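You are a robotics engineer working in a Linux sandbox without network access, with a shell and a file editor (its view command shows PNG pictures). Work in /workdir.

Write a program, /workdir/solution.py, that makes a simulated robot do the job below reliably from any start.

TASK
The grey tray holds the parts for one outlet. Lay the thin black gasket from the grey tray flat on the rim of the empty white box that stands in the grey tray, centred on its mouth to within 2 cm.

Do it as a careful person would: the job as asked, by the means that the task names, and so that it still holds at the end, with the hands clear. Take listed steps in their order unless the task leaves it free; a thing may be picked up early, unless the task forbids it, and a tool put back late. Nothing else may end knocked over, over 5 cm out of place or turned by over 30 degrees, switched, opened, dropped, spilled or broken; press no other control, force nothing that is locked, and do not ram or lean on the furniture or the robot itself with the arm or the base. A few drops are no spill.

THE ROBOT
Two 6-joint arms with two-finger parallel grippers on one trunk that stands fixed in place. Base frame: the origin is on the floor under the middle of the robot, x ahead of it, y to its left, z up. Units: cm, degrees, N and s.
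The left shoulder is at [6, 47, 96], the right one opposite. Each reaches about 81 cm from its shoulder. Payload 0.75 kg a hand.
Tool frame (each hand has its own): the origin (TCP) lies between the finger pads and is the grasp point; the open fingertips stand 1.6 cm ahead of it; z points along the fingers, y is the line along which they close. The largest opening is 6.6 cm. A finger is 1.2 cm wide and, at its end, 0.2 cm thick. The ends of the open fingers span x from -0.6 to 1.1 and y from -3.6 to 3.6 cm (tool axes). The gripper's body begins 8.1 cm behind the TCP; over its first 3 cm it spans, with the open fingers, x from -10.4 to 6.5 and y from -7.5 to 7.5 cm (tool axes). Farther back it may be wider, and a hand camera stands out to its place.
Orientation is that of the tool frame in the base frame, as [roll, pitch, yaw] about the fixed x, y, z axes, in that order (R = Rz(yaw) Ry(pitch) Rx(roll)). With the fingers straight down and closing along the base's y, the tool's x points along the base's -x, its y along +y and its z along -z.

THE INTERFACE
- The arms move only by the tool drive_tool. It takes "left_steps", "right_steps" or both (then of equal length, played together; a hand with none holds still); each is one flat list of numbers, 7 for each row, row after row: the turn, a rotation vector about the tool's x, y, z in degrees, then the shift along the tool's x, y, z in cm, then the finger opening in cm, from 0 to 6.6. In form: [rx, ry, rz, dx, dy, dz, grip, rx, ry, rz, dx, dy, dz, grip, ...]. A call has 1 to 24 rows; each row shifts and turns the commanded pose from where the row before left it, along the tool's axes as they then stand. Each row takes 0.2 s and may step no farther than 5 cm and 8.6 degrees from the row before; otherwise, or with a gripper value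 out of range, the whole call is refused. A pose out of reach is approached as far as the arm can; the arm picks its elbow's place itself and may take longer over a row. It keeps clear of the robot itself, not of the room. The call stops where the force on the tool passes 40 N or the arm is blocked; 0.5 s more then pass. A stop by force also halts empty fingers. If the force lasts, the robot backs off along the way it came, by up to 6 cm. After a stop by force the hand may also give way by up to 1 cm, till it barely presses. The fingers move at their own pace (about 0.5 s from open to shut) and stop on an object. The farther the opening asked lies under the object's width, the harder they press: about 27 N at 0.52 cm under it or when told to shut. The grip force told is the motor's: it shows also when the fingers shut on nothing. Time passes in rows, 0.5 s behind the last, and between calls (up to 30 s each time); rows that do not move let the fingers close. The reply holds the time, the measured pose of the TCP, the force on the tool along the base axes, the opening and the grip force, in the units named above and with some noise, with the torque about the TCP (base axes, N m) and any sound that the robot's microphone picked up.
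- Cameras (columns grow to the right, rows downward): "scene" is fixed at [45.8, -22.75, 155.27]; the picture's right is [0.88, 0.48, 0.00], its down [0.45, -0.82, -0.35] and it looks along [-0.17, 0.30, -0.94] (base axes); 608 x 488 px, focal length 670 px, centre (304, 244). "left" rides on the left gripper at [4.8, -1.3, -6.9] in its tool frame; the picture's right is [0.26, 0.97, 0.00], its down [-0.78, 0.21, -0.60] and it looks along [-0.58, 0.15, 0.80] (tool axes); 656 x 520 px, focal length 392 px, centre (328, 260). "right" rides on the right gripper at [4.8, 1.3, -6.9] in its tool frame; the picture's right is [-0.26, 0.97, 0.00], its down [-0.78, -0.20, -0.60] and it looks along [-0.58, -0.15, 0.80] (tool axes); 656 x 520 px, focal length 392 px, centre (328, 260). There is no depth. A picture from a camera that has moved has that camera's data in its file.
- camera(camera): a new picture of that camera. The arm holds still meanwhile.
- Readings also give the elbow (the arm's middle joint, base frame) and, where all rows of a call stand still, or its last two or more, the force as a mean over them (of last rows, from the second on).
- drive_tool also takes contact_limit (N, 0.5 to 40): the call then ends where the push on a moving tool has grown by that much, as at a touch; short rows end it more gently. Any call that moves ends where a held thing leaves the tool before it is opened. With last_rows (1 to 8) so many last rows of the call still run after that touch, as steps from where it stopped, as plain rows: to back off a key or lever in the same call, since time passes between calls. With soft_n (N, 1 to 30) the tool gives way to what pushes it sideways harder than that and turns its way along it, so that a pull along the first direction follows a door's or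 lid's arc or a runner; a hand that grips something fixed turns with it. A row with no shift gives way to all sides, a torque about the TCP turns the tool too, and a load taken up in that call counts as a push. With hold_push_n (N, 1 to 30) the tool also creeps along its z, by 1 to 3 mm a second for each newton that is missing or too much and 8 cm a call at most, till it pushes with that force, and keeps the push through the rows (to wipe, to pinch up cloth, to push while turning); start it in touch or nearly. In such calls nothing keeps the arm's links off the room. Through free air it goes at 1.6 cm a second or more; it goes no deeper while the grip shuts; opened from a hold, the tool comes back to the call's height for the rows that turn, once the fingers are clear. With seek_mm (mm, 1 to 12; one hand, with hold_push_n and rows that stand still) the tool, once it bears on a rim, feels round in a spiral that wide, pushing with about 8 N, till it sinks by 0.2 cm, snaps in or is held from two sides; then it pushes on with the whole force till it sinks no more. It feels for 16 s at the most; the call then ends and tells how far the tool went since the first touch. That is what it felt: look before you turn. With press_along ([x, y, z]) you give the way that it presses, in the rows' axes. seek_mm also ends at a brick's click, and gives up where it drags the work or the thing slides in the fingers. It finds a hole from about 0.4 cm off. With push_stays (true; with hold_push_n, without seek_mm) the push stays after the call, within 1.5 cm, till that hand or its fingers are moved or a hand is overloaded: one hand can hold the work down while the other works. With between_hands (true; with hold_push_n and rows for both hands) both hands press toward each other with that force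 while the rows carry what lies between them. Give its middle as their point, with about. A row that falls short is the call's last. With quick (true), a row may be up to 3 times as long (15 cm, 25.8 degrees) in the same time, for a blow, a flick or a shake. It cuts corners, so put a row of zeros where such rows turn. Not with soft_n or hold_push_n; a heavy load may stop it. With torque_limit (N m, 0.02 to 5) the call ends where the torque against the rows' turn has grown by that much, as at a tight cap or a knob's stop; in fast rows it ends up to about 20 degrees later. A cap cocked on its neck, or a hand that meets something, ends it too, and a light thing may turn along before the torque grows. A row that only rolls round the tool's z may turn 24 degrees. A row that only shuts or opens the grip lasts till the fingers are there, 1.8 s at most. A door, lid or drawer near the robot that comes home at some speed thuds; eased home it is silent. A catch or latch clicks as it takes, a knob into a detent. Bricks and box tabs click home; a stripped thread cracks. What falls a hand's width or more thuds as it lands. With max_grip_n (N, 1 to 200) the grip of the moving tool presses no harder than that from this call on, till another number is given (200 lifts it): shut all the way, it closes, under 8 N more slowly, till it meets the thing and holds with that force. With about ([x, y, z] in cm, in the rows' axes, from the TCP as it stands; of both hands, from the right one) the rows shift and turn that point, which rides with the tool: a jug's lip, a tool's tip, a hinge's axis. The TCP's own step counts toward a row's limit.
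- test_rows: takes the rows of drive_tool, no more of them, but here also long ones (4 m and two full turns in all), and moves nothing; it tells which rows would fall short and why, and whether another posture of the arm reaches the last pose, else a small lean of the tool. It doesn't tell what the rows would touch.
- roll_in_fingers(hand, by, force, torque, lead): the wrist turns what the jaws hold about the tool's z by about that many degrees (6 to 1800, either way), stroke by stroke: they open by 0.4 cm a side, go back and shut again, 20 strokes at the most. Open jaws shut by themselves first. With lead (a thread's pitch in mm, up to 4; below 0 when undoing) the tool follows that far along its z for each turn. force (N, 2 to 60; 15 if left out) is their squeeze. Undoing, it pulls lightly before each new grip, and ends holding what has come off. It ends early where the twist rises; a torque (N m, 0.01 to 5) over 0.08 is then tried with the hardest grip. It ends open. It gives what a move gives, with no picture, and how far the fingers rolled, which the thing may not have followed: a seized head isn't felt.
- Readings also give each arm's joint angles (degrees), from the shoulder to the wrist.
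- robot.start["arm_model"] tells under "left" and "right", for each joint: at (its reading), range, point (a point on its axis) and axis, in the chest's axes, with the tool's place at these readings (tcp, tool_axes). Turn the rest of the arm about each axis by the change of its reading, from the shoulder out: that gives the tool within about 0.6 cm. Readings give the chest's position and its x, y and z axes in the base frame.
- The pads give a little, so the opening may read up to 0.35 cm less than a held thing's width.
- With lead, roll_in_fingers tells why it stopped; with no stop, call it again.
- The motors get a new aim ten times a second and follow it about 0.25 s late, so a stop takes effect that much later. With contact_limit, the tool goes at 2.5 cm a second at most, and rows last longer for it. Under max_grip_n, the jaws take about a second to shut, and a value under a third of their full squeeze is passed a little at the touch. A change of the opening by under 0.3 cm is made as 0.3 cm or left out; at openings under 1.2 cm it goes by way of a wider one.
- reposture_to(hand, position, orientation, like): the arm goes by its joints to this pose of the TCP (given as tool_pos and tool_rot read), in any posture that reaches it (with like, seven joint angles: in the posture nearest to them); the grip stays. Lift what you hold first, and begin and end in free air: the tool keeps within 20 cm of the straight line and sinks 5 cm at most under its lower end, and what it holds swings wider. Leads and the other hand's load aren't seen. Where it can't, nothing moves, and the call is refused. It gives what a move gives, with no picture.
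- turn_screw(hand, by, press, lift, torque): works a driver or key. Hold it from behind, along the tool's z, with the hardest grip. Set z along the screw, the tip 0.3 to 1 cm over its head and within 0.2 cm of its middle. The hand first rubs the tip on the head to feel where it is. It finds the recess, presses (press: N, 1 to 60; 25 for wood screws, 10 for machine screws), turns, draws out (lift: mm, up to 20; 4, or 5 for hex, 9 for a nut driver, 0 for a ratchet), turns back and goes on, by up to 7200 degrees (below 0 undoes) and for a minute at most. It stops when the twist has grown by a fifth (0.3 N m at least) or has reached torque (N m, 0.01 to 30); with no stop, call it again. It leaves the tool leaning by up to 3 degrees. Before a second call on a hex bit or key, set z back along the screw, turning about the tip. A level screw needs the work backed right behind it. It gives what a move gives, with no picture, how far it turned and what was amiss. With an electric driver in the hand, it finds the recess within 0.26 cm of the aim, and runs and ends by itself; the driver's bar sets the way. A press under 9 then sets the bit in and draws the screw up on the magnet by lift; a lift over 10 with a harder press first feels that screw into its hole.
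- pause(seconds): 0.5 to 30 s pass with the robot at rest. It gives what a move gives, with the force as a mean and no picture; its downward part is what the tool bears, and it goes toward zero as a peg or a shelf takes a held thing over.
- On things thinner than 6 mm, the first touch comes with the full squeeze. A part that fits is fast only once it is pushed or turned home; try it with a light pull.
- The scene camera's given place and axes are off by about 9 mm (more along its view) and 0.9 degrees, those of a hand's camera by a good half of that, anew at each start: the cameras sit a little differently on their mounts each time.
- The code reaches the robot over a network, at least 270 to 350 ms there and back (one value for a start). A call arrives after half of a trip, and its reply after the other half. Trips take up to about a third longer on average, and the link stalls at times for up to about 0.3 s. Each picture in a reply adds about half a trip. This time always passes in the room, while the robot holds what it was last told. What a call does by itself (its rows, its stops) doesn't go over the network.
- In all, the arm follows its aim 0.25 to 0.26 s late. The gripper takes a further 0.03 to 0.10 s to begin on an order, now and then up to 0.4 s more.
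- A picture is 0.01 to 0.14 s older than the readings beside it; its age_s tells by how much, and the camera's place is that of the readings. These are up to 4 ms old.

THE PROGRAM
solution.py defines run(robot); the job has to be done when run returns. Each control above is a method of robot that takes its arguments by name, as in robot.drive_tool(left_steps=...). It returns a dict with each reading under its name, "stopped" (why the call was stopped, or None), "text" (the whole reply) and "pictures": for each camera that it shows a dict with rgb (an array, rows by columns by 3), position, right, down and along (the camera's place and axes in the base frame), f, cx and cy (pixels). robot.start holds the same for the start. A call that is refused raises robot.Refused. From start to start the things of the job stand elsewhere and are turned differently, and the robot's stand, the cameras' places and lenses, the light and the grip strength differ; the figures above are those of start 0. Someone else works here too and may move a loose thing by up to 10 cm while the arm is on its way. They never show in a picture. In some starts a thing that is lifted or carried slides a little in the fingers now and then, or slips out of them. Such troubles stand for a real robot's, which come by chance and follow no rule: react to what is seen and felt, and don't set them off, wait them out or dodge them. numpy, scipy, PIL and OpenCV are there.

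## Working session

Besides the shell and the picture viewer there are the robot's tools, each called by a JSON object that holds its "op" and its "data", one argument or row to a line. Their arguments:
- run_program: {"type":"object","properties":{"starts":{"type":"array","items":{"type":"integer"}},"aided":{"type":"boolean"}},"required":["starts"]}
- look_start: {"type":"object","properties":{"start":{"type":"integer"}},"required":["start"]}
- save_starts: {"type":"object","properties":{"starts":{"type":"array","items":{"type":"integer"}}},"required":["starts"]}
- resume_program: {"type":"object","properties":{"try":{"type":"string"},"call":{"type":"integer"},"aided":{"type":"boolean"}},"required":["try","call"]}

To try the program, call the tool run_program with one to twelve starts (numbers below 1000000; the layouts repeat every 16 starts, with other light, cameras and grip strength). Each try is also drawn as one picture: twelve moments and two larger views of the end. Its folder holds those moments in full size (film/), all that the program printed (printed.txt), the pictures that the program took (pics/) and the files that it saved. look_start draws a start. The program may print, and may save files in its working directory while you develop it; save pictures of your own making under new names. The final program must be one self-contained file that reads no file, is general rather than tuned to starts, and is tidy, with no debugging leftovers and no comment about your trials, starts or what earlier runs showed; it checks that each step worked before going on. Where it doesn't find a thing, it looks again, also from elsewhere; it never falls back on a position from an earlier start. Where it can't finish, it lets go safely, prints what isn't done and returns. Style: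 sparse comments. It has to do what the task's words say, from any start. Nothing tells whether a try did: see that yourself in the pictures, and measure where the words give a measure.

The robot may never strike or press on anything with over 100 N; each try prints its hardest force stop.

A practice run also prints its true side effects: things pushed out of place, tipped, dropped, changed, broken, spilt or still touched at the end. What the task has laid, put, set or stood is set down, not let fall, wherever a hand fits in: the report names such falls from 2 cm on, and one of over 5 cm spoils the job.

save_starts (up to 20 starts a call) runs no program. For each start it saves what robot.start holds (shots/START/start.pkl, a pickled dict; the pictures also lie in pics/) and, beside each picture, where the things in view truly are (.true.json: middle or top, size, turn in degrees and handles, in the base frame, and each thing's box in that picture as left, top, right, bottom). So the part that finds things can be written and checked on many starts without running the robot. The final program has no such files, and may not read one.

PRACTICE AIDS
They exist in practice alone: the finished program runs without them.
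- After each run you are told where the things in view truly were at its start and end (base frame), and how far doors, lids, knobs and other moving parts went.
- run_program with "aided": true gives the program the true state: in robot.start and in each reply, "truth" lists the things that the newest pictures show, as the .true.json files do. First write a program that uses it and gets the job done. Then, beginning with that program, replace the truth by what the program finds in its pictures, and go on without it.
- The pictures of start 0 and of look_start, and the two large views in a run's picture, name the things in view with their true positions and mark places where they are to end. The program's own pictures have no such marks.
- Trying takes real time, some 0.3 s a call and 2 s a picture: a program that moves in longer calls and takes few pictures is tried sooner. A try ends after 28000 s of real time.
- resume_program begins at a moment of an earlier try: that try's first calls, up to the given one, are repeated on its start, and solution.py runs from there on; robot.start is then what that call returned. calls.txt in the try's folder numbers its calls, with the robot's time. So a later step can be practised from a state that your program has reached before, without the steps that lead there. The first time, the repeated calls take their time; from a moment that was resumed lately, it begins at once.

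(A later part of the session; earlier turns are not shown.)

View /workdir/pics/screws.png

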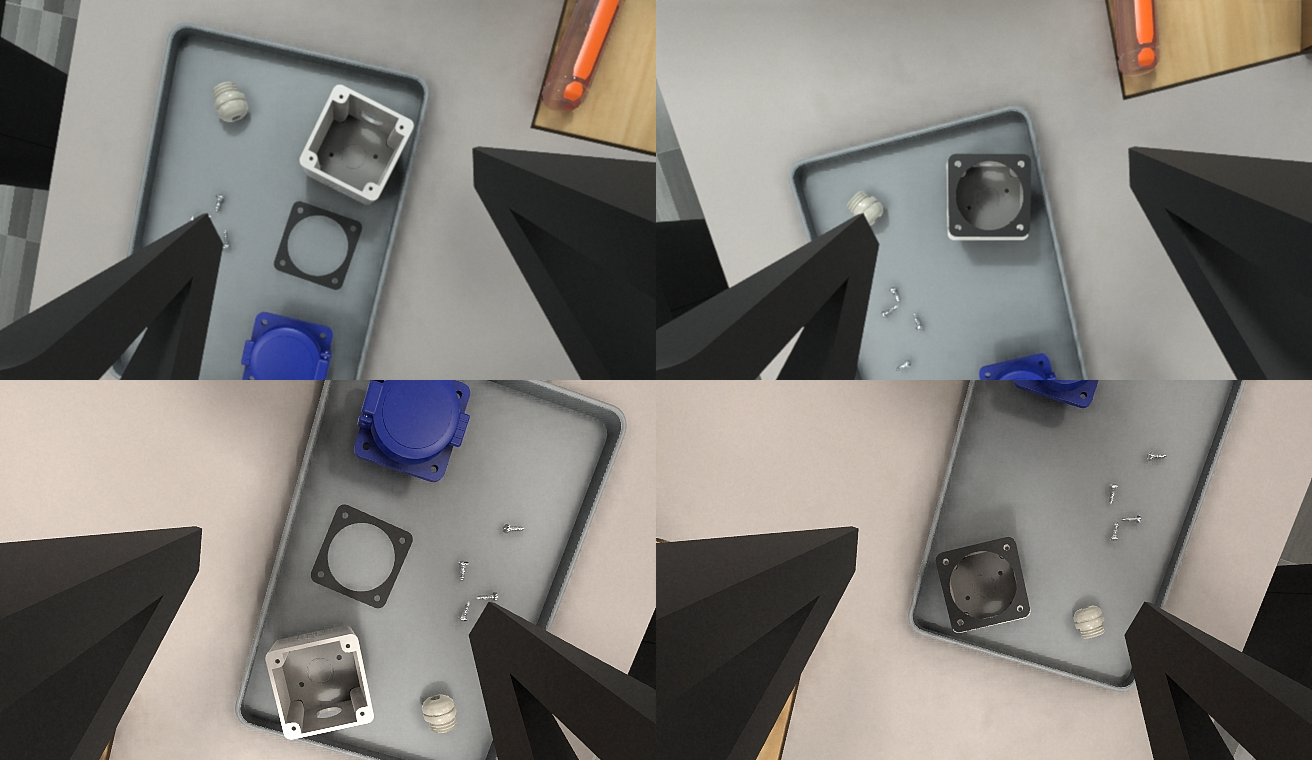

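{"op": "run_program", "data": {
  "starts": [40,41,42,43,44,45,46,47]
}}

```text
start 40: the program ran to its end; ended at 69 s after 27 calls; force stops 0; side effects: none; picture: runs/027_start40/film.png
truly, at the start (base frame, cm): gasket middle [42.7, -0.6, 78.4], turned -96.0 degrees; socket box rim top [43.6, 6.2, 82.5], turned 88.0 degrees; socket lid middle [42.4, -7.8, 81.8], turned to -0.0 degrees (shut 0.0, open 115.0); lidded socket middle [42.6, -7.8, 80.1], turned -90.0 degrees; screw middle [34.3, -4.9, 78.5], turned 88.0 degrees; screw middle [36.5, -1.6, 78.5], turned -2.0 degrees; screw middle [34.5, -0.5, 78.5], turned -87.0 degrees; screw middle [35.5, 0.7, 78.5], turned 158.0 degrees; grey parts tray middle [39.0, -0.6, 78.7], turned -90.0 degrees; cable gland middle [35.1, 7.2, 79.2], turned 125.0 degrees; socket box middle [43.6, 6.2, 80.4], turned 88.0 degrees; cross-head screwdriver middle [57.0, 23.4, 79.2], turned -96.0 degrees; socket lid middle [60.1, 36.2, 80.5], turned to -0.0 degrees (shut 0.0, open 115.0); gasket middle [59.9, 37.4, 80.5], turned -99.0 degrees; gasket carton front flap middle [67.8, 17.3, 85.8], turned to 8.0 degrees (shut -90.0, open 8.0); lidded socket middle [59.9, 37.9, 80.5], turned -105.0 degrees
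truly, at the end (base frame, cm): gasket middle [43.7, 6.2, 82.6], turned -92.0 degrees; socket box rim top [43.6, 6.2, 82.5], turned 88.0 degrees; socket box middle [43.6, 6.2, 80.4], turned 88.0 degrees; cable gland middle [35.1, 7.3, 79.2], turned 125.0 degrees; grey parts tray middle [39.0, -0.6, 78.7], turned -90.0 degrees; screw middle [35.4, 0.7, 78.5], turned 158.0 degrees; socket lid middle [42.3, -7.8, 81.8], turned to -0.0 degrees (shut 0.0, open 115.0); screw middle [36.4, -1.5, 78.5], turned -2.0 degrees; screw middle [34.5, -0.5, 78.5], turned -87.0 degrees; lidded socket middle [42.5, -7.8, 80.1], turned -90.0 degrees; screw middle [34.2, -4.9, 78.5], turned 88.0 degrees; gasket carton front flap middle [67.8, 17.3, 85.8], turned to 8.0 degrees (shut -90.0, open 8.0); gasket carton right flap middle [71.5, 10.1, 85.5], turned to 0.0 degrees (shut -90.0, open 0.0); parts scale tare button middle [53.9, -52.0, 79.9], slid to -0.0 (shut 0.0, open 0.2); parts scale middle [62.5, -46.5, 78.9], turned -90.0 degrees; gasket carton middle [72.5, 16.7, 80.7], turned -98.0 degrees
truly, parts that move: socket lid turns from 0 (shut) to 115 (open) degrees: -0 at the start, -0 to -0 on the way, -0 at the end; socket lid turns from 0 (shut) to 115 (open) degrees: -0 at the start, -0 to -0 on the way, -0 at the end; gasket carton front flap turns from -90 (shut) to 8 (open) degrees: 8 at the start, 8 to 8 on the way, 8 at the end; socket lid turns from 0 (shut) to 115 (open) degrees: -0 at the start, -0 to -0 on the way, -0 at the end; gasket carton right flap turns from -90 (shut) to 0 (open) degrees: 0 at the start, 0 to 0 on the way, 0 at the end; socket box carton front flap turns from -90 (shut) to 58 (open) degrees: 58.5 at the start, 58.5 to 58.5 on the way,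 58.5 at the end; parts scale tare button slides from 0 (shut) to 2 (open) mm: -0 at the start, -0 to -0 on the way, -0 at the end
Done: the gasket lies flat on the rim of the box.

start 41: the program ran to its end; ended at 117 s after 36 calls; force stops 0; side effects: none; picture: runs/027_start41/film.png
truly, at the start (base frame, cm): gasket middle [42.7, -5.6, 78.4], turned -96.0 degrees; socket box rim top [43.3, 2.5, 82.5], turned 36.0 degrees; cable gland middle [35.1, 2.2, 79.2], turned 125.0 degrees; socket box middle [43.3, 2.5, 80.4], turned 36.0 degrees; socket lid middle [42.4, -12.8, 81.8], turned to -0.0 degrees (shut 0.0, open 115.0); screw middle [35.5, -4.3, 78.5], turned 158.0 degrees; screw middle [34.5, -5.5, 78.5], turned -87.0 degrees; lidded socket middle [42.6, -12.8, 80.1], turned -90.0 degrees; screw middle [34.3, -9.9, 78.5], turned 88.0 degrees; grey parts tray middle [39.0, -5.6, 78.7], turned -90.0 degrees; screw middle [36.5, -6.6, 78.5], turned -2.0 degrees; cross-head screwdriver middle [57.0, 18.4, 79.2], turned -96.0 degrees; gasket carton front flap middle [67.8, 12.3, 85.8], turned to 8.0 degrees (shut -90.0, open 8.0); socket lid middle [60.1, 31.2, 80.5], turned to -0.0 degrees (shut 0.0, open 115.0); gasket middle [60.0, 32.4, 80.5], turned -99.0 degrees; lidded socket middle [59.9, 32.9, 80.5], turned -105.0 degrees
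truly, at the end (base frame, cm): gasket middle [43.7, 2.6, 82.6], turned -144.0 degrees; socket box rim top [43.6, 2.5, 82.5], turned 36.0 degrees; socket box middle [43.6, 2.5, 80.4], turned 36.0 degrees; socket lid middle [42.7, -12.8, 81.8], turned to -0.0 degrees (shut 0.0, open 115.0); cable gland middle [35.5, 2.2, 79.2], turned 125.0 degrees; grey parts tray middle [39.4, -5.5, 78.7], turned -90.0 degrees; screw middle [35.7, -4.3, 78.5], turned 13.0 degrees; screw middle [36.7, -6.6, 78.5], turned 8.0 degrees; lidded socket middle [42.9, -12.8, 80.1], turned -90.0 degrees; screw middle [34.8, -5.4, 78.5], turned -79.0 degrees; screw middle [34.5, -9.8, 78.5], turned 50.0 degrees; cross-head screwdriver middle [57.0, 18.4, 79.2], turned -96.0 degrees; gasket carton front flap middle [67.8, 12.3, 85.8], turned to 8.0 degrees (shut -90.0, open 8.0); gasket carton right flap middle [71.5, 5.1, 85.5], turned to 0.0 degrees (shut -90.0, open 0.0); gasket middle [71.4, 8.8, 78.8], turned -59.0 degrees; socket box carton front flap middle [74.9, 15.7, 90.8], turned to 58.5 degrees (shut -90.0, open 58.0)
truly, parts that move: socket lid turns from 0 (shut) to 115 (open) degrees: -0 at the start, -0 to -0 on the way, -0 at the end; gasket carton front flap turns from -90 (shut) to 8 (open) degrees: 8 at the start, 8 to 8 on the way, 8 at the end; socket lid turns from 0 (shut) to 115 (open) degrees: -0 at the start, -0 to -0 on the way, -0 at the end; socket lid turns from 0 (shut) to 115 (open) degrees: -0 at the start, -0 to -0 on the way, -0 at the end; gasket carton right flap turns from -90 (shut) to 0 (open) degrees: 0 at the start, 0 to 0 on the way, 0 at the end; socket box carton front flap turns from -90 (shut) to 58 (open) degrees: 58.5 at the start, 58.5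 to 58.5 on the way, 58.5 at the end; gasket carton back flap turns from -90 (shut) to 0 (open) degrees: -1.6 at the start, -1.6 to -1.6 on the way, -1.6 at the end; socket lid turns from 0 (shut) to 115 (open) degrees: -0 at the start, -0 to -0 on the way, -0 at the end
Done: the gasket lies flat on the rim of the box.

start 42: the program ran to its end; ended at 75 s after 29 calls; force stops 0; side effects: none; picture: runs/027_start42/film.png
truly, at the start (base frame, cm): gasket middle [47.7, -0.6, 78.4], turned -96.0 degrees; socket box rim top [48.5, 5.4, 82.5], turned 168.0 degrees; cable gland middle [40.1, 7.2, 79.2], turned 125.0 degrees; socket box middle [48.5, 5.4, 80.4], turned 168.0 degrees; screw middle [40.5, 0.7, 78.5], turned 158.0 degrees; screw middle [39.5, -0.5, 78.5], turned -87.0 degrees; grey parts tray middle [44.0, -0.6, 78.7], turned -90.0 degrees; screw middle [41.5, -1.6, 78.5], turned -2.0 degrees; screw middle [39.3, -4.9, 78.5], turned 88.0 degrees; cross-head screwdriver middle [62.0, 23.4, 79.2], turned -96.0 degrees; socket lid middle [47.4, -7.8, 81.8], turned to -0.0 degrees (shut 0.0, open 115.0); lidded socket middle [47.6, -7.8, 80.1], turned -90.0 degrees; screw middle [63.0, 37.1, 82.4], turned 91.0 degrees; gasket carton front flap middle [72.8, 17.3, 85.8], turned to 8.0 degrees (shut -90.0, open 8.0); socket lid middle [65.1, 36.2, 80.5], turned to -0.0 degrees (shut 0.0, open 115.0); gasket middle [64.9, 37.4, 80.5], turned -99.0 degrees
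truly, at the end (base frame, cm): gasket middle [48.4, 5.5, 82.6], turned -102.0 degrees; socket box rim top [48.4, 5.5, 82.5], turned 168.0 degrees; socket box middle [48.4, 5.5, 80.4], turned 168.0 degrees; socket lid middle [47.3, -7.7, 81.8], turned to -0.0 degrees (shut 0.0, open 115.0); grey parts tray middle [43.9, -0.5, 78.7], turned -90.0 degrees; lidded socket middle [47.5, -7.7, 80.1], turned -90.0 degrees; screw middle [40.4, 0.7, 78.5], turned 154.0 degrees; screw middle [41.4, -1.5, 78.5], turned 1.0 degrees; cable gland middle [40.1, 7.3, 79.2], turned 125.0 degrees; screw middle [39.4, -0.5, 78.5], turned -87.0 degrees; screw middle [39.2, -4.9, 78.5], turned 88.0 degrees; cross-head screwdriver middle [62.0, 23.4, 79.2], turned -96.0 degrees; screw middle [63.0, 37.1, 82.4], turned 91.0 degrees; gasket carton front flap middle [72.8, 17.3, 85.8], turned to 8.0 degrees (shut -90.0, open 8.0); lidded socket middle [64.9, 37.9, 80.5], turned -105.0 degrees; gasket middle [64.9, 37.4, 80.5], turned -99.0 degrees
truly, parts that move: socket lid turns from 0 (shut) to 115 (open) degrees: -0 at the start, -0 to -0 on the way, -0 at the end; gasket carton front flap turns from -90 (shut) to 8 (open) degrees: 8 at the start, 8 to 8 on the way, 8 at the end; socket lid turns from 0 (shut) to 115 (open) degrees: -0 at the start, -0 to -0 on the way, -0 at the end; socket lid turns from 0 (shut) to 115 (open) degrees: -0 at the start, -0 to -0 on the way, -0 at the end; gasket carton right flap turns from -90 (shut) to 0 (open) degrees: 0 at the start, 0 to 0 on the way, 0 at the end
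Done: the gasket lies flat on the rim of the box.

start 43: the program ran to its end; ended at 66 s after 27 calls; force stops 0; side effects: none; picture: runs/027_start43/film.png
truly, at the start (base frame, cm): gasket middle [47.7, -0.6, 78.4], turned -96.0 degrees; socket box rim top [48.4, 5.5, 82.5], turned -107.0 degrees; cable gland middle [40.1, 7.2, 79.2], turned 125.0 degrees; screw middle [40.5, 0.7, 78.5], turned 158.0 degrees; screw middle [39.3, -4.9, 78.5], turned 88.0 degrees; socket box middle [48.4, 5.5, 80.4], turned -107.0 degrees; screw middle [39.5, -0.5, 78.5], turned -87.0 degrees; socket lid middle [47.4, -7.8, 81.8], turned to -0.0 degrees (shut 0.0, open 115.0); screw middle [41.5, -1.6, 78.5], turned -2.0 degrees; grey parts tray middle [44.0, -0.6, 78.7], turned -90.0 degrees; lidded socket middle [47.6, -7.8, 80.1], turned -90.0 degrees; cross-head screwdriver middle [62.0, 23.4, 79.2], turned -96.0 degrees; gasket carton front flap middle [72.8, 17.3, 85.8], turned to 8.0 degrees (shut -90.0, open 8.0)
truly, at the end (base frame, cm): gasket middle [48.4, 5.7, 82.6], turned -107.0 degrees; socket box rim top [48.4, 5.6, 82.5], turned -107.0 degrees; socket box middle [48.4, 5.6, 80.4], turned -107.0 degrees; socket lid middle [47.4, -7.7, 81.8], turned to -0.0 degrees (shut 0.0, open 115.0); grey parts tray middle [44.0, -0.5, 78.7], turned -90.0 degrees; screw middle [40.5, 0.7, 78.5], turned 165.0 degrees; lidded socket middle [47.6, -7.7, 80.1], turned -90.0 degrees; cable gland middle [40.1, 7.3, 79.2], turned 125.0 degrees; screw middle [41.5, -1.5, 78.5], turned -19.0 degrees; screw middle [39.5, -0.5, 78.5], turned -93.0 degrees; screw middle [39.3, -4.9, 78.5], turned 88.0 degrees; cross-head screwdriver middle [62.0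, 23.4, 79.2], turned -96.0 degrees; gasket carton front flap middle [72.8, 17.3, 85.8], turned to 8.0 degrees (shut -90.0, open 8.0); lidded socket middle [64.9, 37.9, 80.5], turned -105.0 degrees; gasket carton right flap middle [76.5, 10.1, 85.5], turned to 0.0 degrees (shut -90.0, open 0.0); gasket middle [65.0, 37.4, 80.5], turned -99.0 degrees
truly, parts that move: socket lid turns from 0 (shut) to 115 (open) degrees: -0 at the start, -0 to -0 on the way, -0 at the end; gasket carton front flap turns from -90 (shut) to 8 (open) degrees: 8 at the start, 8 to 8 on the way, 8 at the end; socket lid turns from 0 (shut) to 115 (open) degrees: -0 at the start, -0 to -0 on the way, -0 at the end; socket lid turns from 0 (shut) to 115 (open) degrees: -0 at the start, -0 to -0 on the way, -0 at the end; gland carton front flap turns from -90 (shut) to 11 (open) degrees: 11 at the start, 11 to 11 on the way, 11 at the end; gasket carton right flap turns from -90 (shut) to 0 (open) degrees: 0 at the start, 0 to 0 on the way, 0 at the end
Done: the gasket lies flat on the rim of the box.

start 44: the program ran to its end; ended at 75 s after 28 calls; force stops 0; side effects: none; picture: runs/027_start44/film.png
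truly, at the start (base frame, cm): gasket middle [42.7, 4.4, 78.4], turned -96.0 degrees; socket box rim top [41.1, 10.5, 82.5], turned -173.0 degrees; cross-head screwdriver middle [57.0, 28.4, 79.2], turned -96.0 degrees; socket lid middle [60.1, 41.2, 80.5], turned to -0.0 degrees (shut 0.0, open 115.0); lidded socket middle [59.9, 42.9, 80.5], turned -105.0 degrees; socket lid middle [42.4, -2.8, 81.8], turned to -0.0 degrees (shut 0.0, open 115.0); gasket carton front flap middle [67.8, 22.3, 85.8], turned to 8.0 degrees (shut -90.0, open 8.0); gland carton front flap middle [68.2, 37.6, 85.7], turned to 11.0 degrees (shut -90.0, open 11.0); socket box middle [41.1, 10.5, 80.4], turned -173.0 degrees; screw middle [34.3, 0.1, 78.5], turned 88.0 degrees; lidded socket middle [42.6, -2.8, 80.1], turned -90.0 degrees; cable gland middle [35.1, 12.2, 79.2], turned 125.0 degrees; screw middle [34.5, 4.5, 78.5], turned -87.0 degrees; screw middle [36.5, 3.4, 78.5], turned -2.0 degrees; screw middle [35.5, 5.7, 78.5], turned 158.0 degrees; grey parts tray middle [39.0, 4.4, 78.7], turned -90.0 degrees
truly, at the end (base frame, cm): gasket middle [41.3, 10.4, 82.6], turned -83.0 degrees; socket box rim top [41.1, 10.5, 82.5], turned -173.0 degrees; socket box middle [41.1, 10.5, 80.4], turned -173.0 degrees; cable gland middle [35.2, 12.2, 79.2], turned 125.0 degrees; grey parts tray middle [39.0, 4.4, 78.7], turned -90.0 degrees; screw middle [35.5, 5.6, 78.5], turned 150.0 degrees; socket lid middle [42.4, -2.8, 81.8], turned to -0.0 degrees (shut 0.0, open 115.0); screw middle [36.5, 3.4, 78.5], turned 1.0 degrees; screw middle [34.5, 4.5, 78.5], turned -85.0 degrees; lidded socket middle [42.6, -2.8, 80.1], turned -90.0 degrees; screw middle [34.3, 0.1, 78.5], turned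 85.0 degrees; cross-head screwdriver middle [57.0, 28.4, 79.2], turned -96.0 degrees; parts scale tare button middle [53.9, -47.0, 79.9], slid to -0.0 (shut 0.0, open 0.2); parts scale middle [62.5, -41.5, 78.9], turned -90.0 degrees; gasket carton middle [72.5, 21.7, 80.7], turned -98.0 degrees; bin for finished sockets middle [63.0, -60.5, 84.2], turned -90.0 degrees
truly, parts that move: socket lid turns from 0 (shut) to 115 (open) degrees: -0 at the start, -0 to -0 on the way, -0 at the end; socket lid turns from 0 (shut) to 115 (open) degrees: -0 at the start, -0 to -0 on the way, -0 at the end; gasket carton front flap turns from -90 (shut) to 8 (open) degrees: 8 at the start, 8 to 8 on the way, 8 at the end; gland carton front flap turns from -90 (shut) to 11 (open) degrees: 11 at the start, 11 to 11 on the way, 11 at the end; socket lid turns from 0 (shut) to 115 (open) degrees: -0 at the start, -0 to -0 on the way, -0 at the end; gland carton right flap turns from -90 (shut) to 0 (open) degrees: -3 at the start, -3 to -3 on the way, -3 at the end; socket box carton front flap turns from -90 (shut) to 58 (open) degrees: 58.5 at the start, 58.5 to 58.5 on the way, 58.5 at the end; gasket carton left flap turns from -90 (shut) to 0 (open) degrees: -15 at the start, -15 to -15 on the way, -15 at the end
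Done: the gasket lies flat on the rim of the box.

start 45: the program ran to its end; ended at 74 s after 27 calls; force stops 0; side effects: none; picture: runs/027_start45/film.png
truly, at the start (base frame, cm): gasket middle [42.7, 9.4, 78.4], turned -96.0 degrees; socket box rim top [40.8, 18.5, 82.5], turned -89.0 degrees; socket lid middle [42.4, 2.2, 81.8], turned to -0.0 degrees (shut 0.0, open 115.0); lidded socket middle [42.6, 2.2, 80.1], turned -90.0 degrees; screw middle [34.3, 5.1, 78.5], turned 88.0 degrees; screw middle [36.5, 8.4, 78.5], turned -2.0 degrees; screw middle [34.5, 9.5, 78.5], turned -87.0 degrees; grey parts tray middle [39.0, 9.4, 78.7], turned -90.0 degrees; screw middle [35.5, 10.7, 78.5], turned 158.0 degrees; cable gland middle [35.1, 17.2, 79.2], turned 125.0 degrees; socket box middle [40.8, 18.5, 80.4], turned -89.0 degrees; cross-head screwdriver middle [57.0, 33.4, 79.2], turned -96.0 degrees; gasket carton front flap middle [67.8, 27.3, 85.8], turned to 8.0 degrees (shut -90.0, open 8.0); socket lid middle [60.1, 46.2, 80.5], turned to -0.0 degrees (shut 0.0, open 115.0); gasket middle [60.0, 47.4, 80.5], turned -99.0 degrees; lidded socket middle [59.9, 47.9, 80.5], turned -105.0 degrees
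truly, at the end (base frame, cm): gasket middle [40.8, 18.2, 82.6], turned -89.0 degrees; socket box rim top [40.9, 18.4, 82.5], turned -89.0 degrees; socket box middle [40.9, 18.4, 80.4], turned -89.0 degrees; cable gland middle [35.3, 17.1, 79.2], turned 125.0 degrees; screw middle [35.6, 10.5, 78.5], turned 43.0 degrees; grey parts tray middle [39.3, 9.3, 78.7], turned -90.0 degrees; screw middle [34.8, 9.4, 78.5], turned -80.0 degrees; screw middle [36.7, 8.3, 78.5], turned 3.0 degrees; socket lid middle [42.7, 2.0, 81.8], turned to -0.0 degrees (shut 0.0, open 115.0); screw middle [34.7, 5.0, 78.5], turned 38.0 degrees; lidded socket middle [42.9, 2.0, 80.1], turned -90.0 degrees; parts scale tare button middle [53.9, -42.0, 79.9], slid to -0.0 (shut 0.0, open 0.2); gasket carton front flap middle [67.8, 27.3, 85.8], turned to 8.0 degrees (shut -90.0, open 8.0); parts scale middle [62.5, -36.5, 78.9], turned -90.0 degrees; gasket carton right flap middle [71.5, 20.1, 85.5], turned to 0.0 degrees (shut -90.0, open 0.0); bin for finished sockets middle [63.0, -55.5, 84.2], turned -90.0 degrees
truly, parts that move: socket lid turns from 0 (shut) to 115 (open) degrees: -0 at the start, -0 to -0 on the way, -0 at the end; gasket carton front flap turns from -90 (shut) to 8 (open) degrees: 8 at the start, 8 to 8 on the way, 8 at the end; socket lid turns from 0 (shut) to 115 (open) degrees: -0 at the start, -0 to -0 on the way, -0 at the end; socket lid turns from 0 (shut) to 115 (open) degrees: -0 at the start, -0 to -0 on the way, -0 at the end; gland carton front flap turns from -90 (shut) to 11 (open) degrees: 11 at the start, 11 to 11 on the way, 11 at the end; gasket carton right flap turns from -90 (shut) to 0 (open) degrees: 0 at the start, 0 to 0 on the way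, 0 at the end; socket box carton front flap turns from -90 (shut) to 58 (open) degrees: 58.5 at the start, 58.5 to 58.5 on the way, 58.5 at the end; parts scale tare button slides from 0 (shut) to 2 (open) mm: -0 at the start, -0 to -0 on the way, -0 at the end
Done: the gasket lies flat on the rim of the box.

start 46: the program ran to its end; ended at 72 s after 27 calls; force stops 0; side effects: none; picture: runs/027_start46/film.png
truly, at the start (base frame, cm): gasket middle [42.7, -0.6, 78.4], turned -96.0 degrees; socket box rim top [44.0, 7.6, 82.5], turned 99.0 degrees; socket lid middle [42.4, -7.8, 81.8], turned to -0.0 degrees (shut 0.0, open 115.0); screw middle [34.3, -4.9, 78.5], turned 88.0 degrees; cable gland middle [35.1, 7.2, 79.2], turned 125.0 degrees; screw middle [34.5, -0.5, 78.5], turned -87.0 degrees; lidded socket middle [42.6, -7.8, 80.1], turned -90.0 degrees; screw middle [36.5, -1.6, 78.5], turned -2.0 degrees; socket box middle [44.0, 7.6, 80.4], turned 99.0 degrees; screw middle [35.5, 0.7, 78.5], turned 158.0 degrees; grey parts tray middle [39.0, -0.6, 78.7], turned -90.0 degrees; cross-head screwdriver middle [57.0, 23.4, 79.2], turned -96.0 degrees; gasket carton front flap middle [67.8, 17.3, 85.8], turned to 8.0 degrees (shut -90.0, open 8.0); socket lid middle [60.1, 36.2, 80.5], turned to -0.0 degrees (shut 0.0, open 115.0); gasket middle [59.9, 37.4, 80.5], turned -99.0 degrees; lidded socket middle [59.9, 37.9, 80.5], turned -105.0 degrees
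truly, at the end (base frame, cm): gasket middle [44.2, 7.5, 82.6], turned -82.0 degrees; socket box rim top [44.3, 7.4, 82.5], turned 99.0 degrees; socket box middle [44.3, 7.4, 80.4], turned 99.0 degrees; cable gland middle [35.5, 7.0, 79.2], turned 125.0 degrees; grey parts tray middle [39.4, -0.8, 78.7], turned -90.0 degrees; screw middle [35.6, 0.5, 78.5], turned 16.0 degrees; socket lid middle [42.7, -8.0, 81.8], turned to -0.0 degrees (shut 0.0, open 115.0); screw middle [36.7, -1.8, 78.5], turned 6.0 degrees; screw middle [34.9, -0.6, 78.5], turned -77.0 degrees; cross-head screwdriver middle [57.0, 23.4, 79.2], turned -96.0 degrees; lidded socket middle [42.9, -8.0, 80.1], turned -90.0 degrees; screw middle [34.7, -5.0, 78.5], turned 15.0 degrees; parts scale tare button middle [53.9, -52.0, 79.9], slid to -0.0 (shut 0.0, open 0.2); parts scale middle [62.5, -46.5, 78.9], turned -90.0 degrees; gasket carton middle [72.5, 16.7, 80.7], turned -98.0 degrees; socket lid middle [60.1, 36.2, 80.5], turned to -0.0 degrees (shut 0.0, open 115.0)
truly, parts that move: socket lid turns from 0 (shut) to 115 (open) degrees: -0 at the start, -0 to -0 on the way, -0 at the end; gasket carton front flap turns from -90 (shut) to 8 (open) degrees: 8 at the start, 8 to 8 on the way, 8 at the end; socket lid turns from 0 (shut) to 115 (open) degrees: -0 at the start, -0 to -0 on the way, -0 at the end; socket lid turns from 0 (shut) to 115 (open) degrees: -0 at the start, -0 to -0 on the way, -0 at the end; socket lid turns from 0 (shut) to 115 (open) degrees: -0 at the start, -0 to -0 on the way, -0 at the end; gasket carton right flap turns from -90 (shut) to 0 (open) degrees: 0 at the start, 0 to 0 on the way, 0 at the end; socket box carton front flap turns from -90 (shut)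 to 58 (open) degrees: 58.5 at the start, 58.5 to 58.5 on the way, 58.5 at the end; socket lid turns from 0 (shut) to 115 (open) degrees: -0 at the start, -0 to -0 on the way, -0 at the end
Done: the gasket lies flat on the rim of the box.

start 47: the program ran to its end; ended at 72 s after 27 calls; force stops 0; side effects: none; picture: runs/027_start47/film.png
truly, at the start (base frame, cm): gasket middle [47.7, -5.6, 78.4], turned -96.0 degrees; socket box rim top [46.9, 2.8, 82.5], turned 159.0 degrees; screw middle [39.3, -9.9, 78.5], turned 88.0 degrees; socket lid middle [47.4, -12.8, 81.8], turned to -0.0 degrees (shut 0.0, open 115.0); cable gland middle [40.1, 2.2, 79.2], turned 125.0 degrees; screw middle [39.5, -5.5, 78.5], turned -87.0 degrees; screw middle [41.5, -6.6, 78.5], turned -2.0 degrees; lidded socket middle [47.6, -12.8, 80.1], turned -90.0 degrees; socket box middle [46.9, 2.8, 80.4], turned 159.0 degrees; screw middle [40.5, -4.3, 78.5], turned 158.0 degrees; grey parts tray middle [44.0, -5.6, 78.7], turned -90.0 degrees; cross-head screwdriver middle [62.0, 18.4, 79.2], turned -96.0 degrees; gasket carton front flap middle [72.8, 12.3, 85.8], turned to 8.0 degrees (shut -90.0, open 8.0); socket lid middle [65.1, 31.2, 80.5], turned to -0.0 degrees (shut 0.0, open 115.0); gasket middle [65.0, 32.4, 80.5], turned -99.0 degrees; lidded socket middle [64.9, 32.9, 80.5], turned -105.0 degrees
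truly, at the end (base frame, cm): gasket middle [47.1, 3.1, 82.6], turned -112.0 degrees; socket box rim top [46.9, 3.0, 82.5], turned 157.0 degrees; socket box middle [46.9, 3.0, 80.4], turned 157.0 degrees; cable gland middle [40.5, 2.3, 79.2], turned 126.0 degrees; socket lid middle [47.8, -12.6, 81.8], turned to -0.0 degrees (shut 0.0, open 115.0); screw middle [40.8, -4.2, 78.5], turned 12.0 degrees; grey parts tray middle [44.6, -5.5, 78.7], turned -90.0 degrees; screw middle [40.2, -5.2, 78.5], turned -77.0 degrees; screw middle [41.8, -6.5, 78.5], turned 8.0 degrees; lidded socket middle [48.0, -12.6, 80.1], turned -90.0 degrees; screw middle [39.6, -9.7, 78.5], turned 35.0 degrees; cross-head screwdriver middle [62.0, 18.4, 79.2], turned -96.0 degrees; socket with one screw standing middle [65.0, 34.5, 80.5], turned -100.0 degrees; lidded socket middle [64.9, 32.9, 80.5], turned -105.0 degrees; gasket carton front flap middle [72.8, 12.3, 85.8], turned to 8.0 degrees (shut -90.0, open 8.0); gasket middle [65.0, 32.4, 80.5], turned -99.0 degrees
truly, parts that move: socket lid turns from 0 (shut) to 115 (open) degrees: -0 at the start, -0 to -0 on the way, -0 at the end; gasket carton front flap turns from -90 (shut) to 8 (open) degrees: 8 at the start, 8 to 8 on the way, 8 at the end; socket lid turns from 0 (shut) to 115 (open) degrees: -0 at the start, -0 to -0 on the way, -0 at the end; screw carton front flap turns from -90 (shut) to 5 (open) degrees: 5 at the start, 5 to 5 on the way, 5 at the end; socket lid turns from 0 (shut) to 115 (open) degrees: -0 at the start, -0 to -0 on the way, -0 at the end; gasket carton right flap turns from -90 (shut) to 0 (open) degrees: 0 at the start, 0 to 0 on the way, 0 at the end
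Done: the gasket lies flat on the rim of the box.
```

```bash
cd /workdir && cmp main.py solution.py && echo same && wc -l solution.py && ls runs | tail -20 && echo ---41 && cat runs/027_start41/calls.txt | cut -c1-170 && echo && cat runs/027_start41/printed.txt && echo ---32 && cat runs/026_start32/calls.txt | cut -c1-170 && cat runs/026_start32/printed.txt
```

```text
same
1047 solution.py
025_start19
025_start2
025_start5
025_start7
026_start32
026_start33
026_start34
026_start35
026_start36
026_start37
026_start38
026_start39
027_start40
027_start41
027_start42
027_start43
027_start44
027_start45
027_start46
027_start47
---41
1 7.0 s drive_tool
2 13.1 s drive_tool
3 15.3 s drive_tool
4 15.7 s camera
5 24.1 s drive_tool
6 29.3 s drive_tool
7 35.1 s drive_tool
8 40.0 s drive_tool
9 40.3 s camera
10 49.6 s drive_tool
11 55.2 s drive_tool
12 57.6 s drive_tool
13 58.0 s camera
14 59.9 s drive_tool
15 63.9 s drive_tool
16 64.2 s camera
17 68.5 s drive_tool
18 71.2 s drive_tool
19 71.6 s camera
20 73.9 s drive_tool
21 77.0 s drive_tool
22 78.5 s drive_tool
23 78.9 s camera
24 83.1 s drive_tool
25 88.9 s drive_tool
26 91.2 s drive_tool
27 91.6 s camera
28 94.9 s drive_tool
29 95.3 s camera
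30 98.9 s drive_tool
31 100.4 s drive_tool
32 103.3 s drive_tool
33 106.1 s drive_tool
34 111.9 s drive_tool
35 116.0 s drive_tool
36 116.3 s camera

Done: the gasket lies flat on the rim of the box.
---32
1 6.8 s drive_tool
2 12.7 s drive_tool
3 15.2 s drive_tool
4 15.5 s camera
5 24.4 s drive_tool
6 30.3 s drive_tool
7 32.6 s drive_tool
8 33.0 s camera
9 35.5 s drive_tool
10 39.7 s drive_tool
11 40.1 s camera
12 44.2 s drive_tool
13 47.0 s drive_tool
14 47.3 s camera
15 49.6 s drive_tool
16 52.7 s drive_tool
17 54.1 s drive_tool
18 54.6 s camera
19 58.8 s drive_tool
20 64.5 s drive_tool
21 66.8 s drive_tool
22 67.2 s camera
23 70.4 s drive_tool
24 70.8 s camera
25 74.0 s drive_tool
26 75.5 s drive_tool
27 78.4 s drive_tool
28 81.1 s drive_tool
29 86.9 s drive_tool
30 91.2 s drive_tool
31 91.5 s camera
Done: the gasket lies flat on the rim of the box.
```

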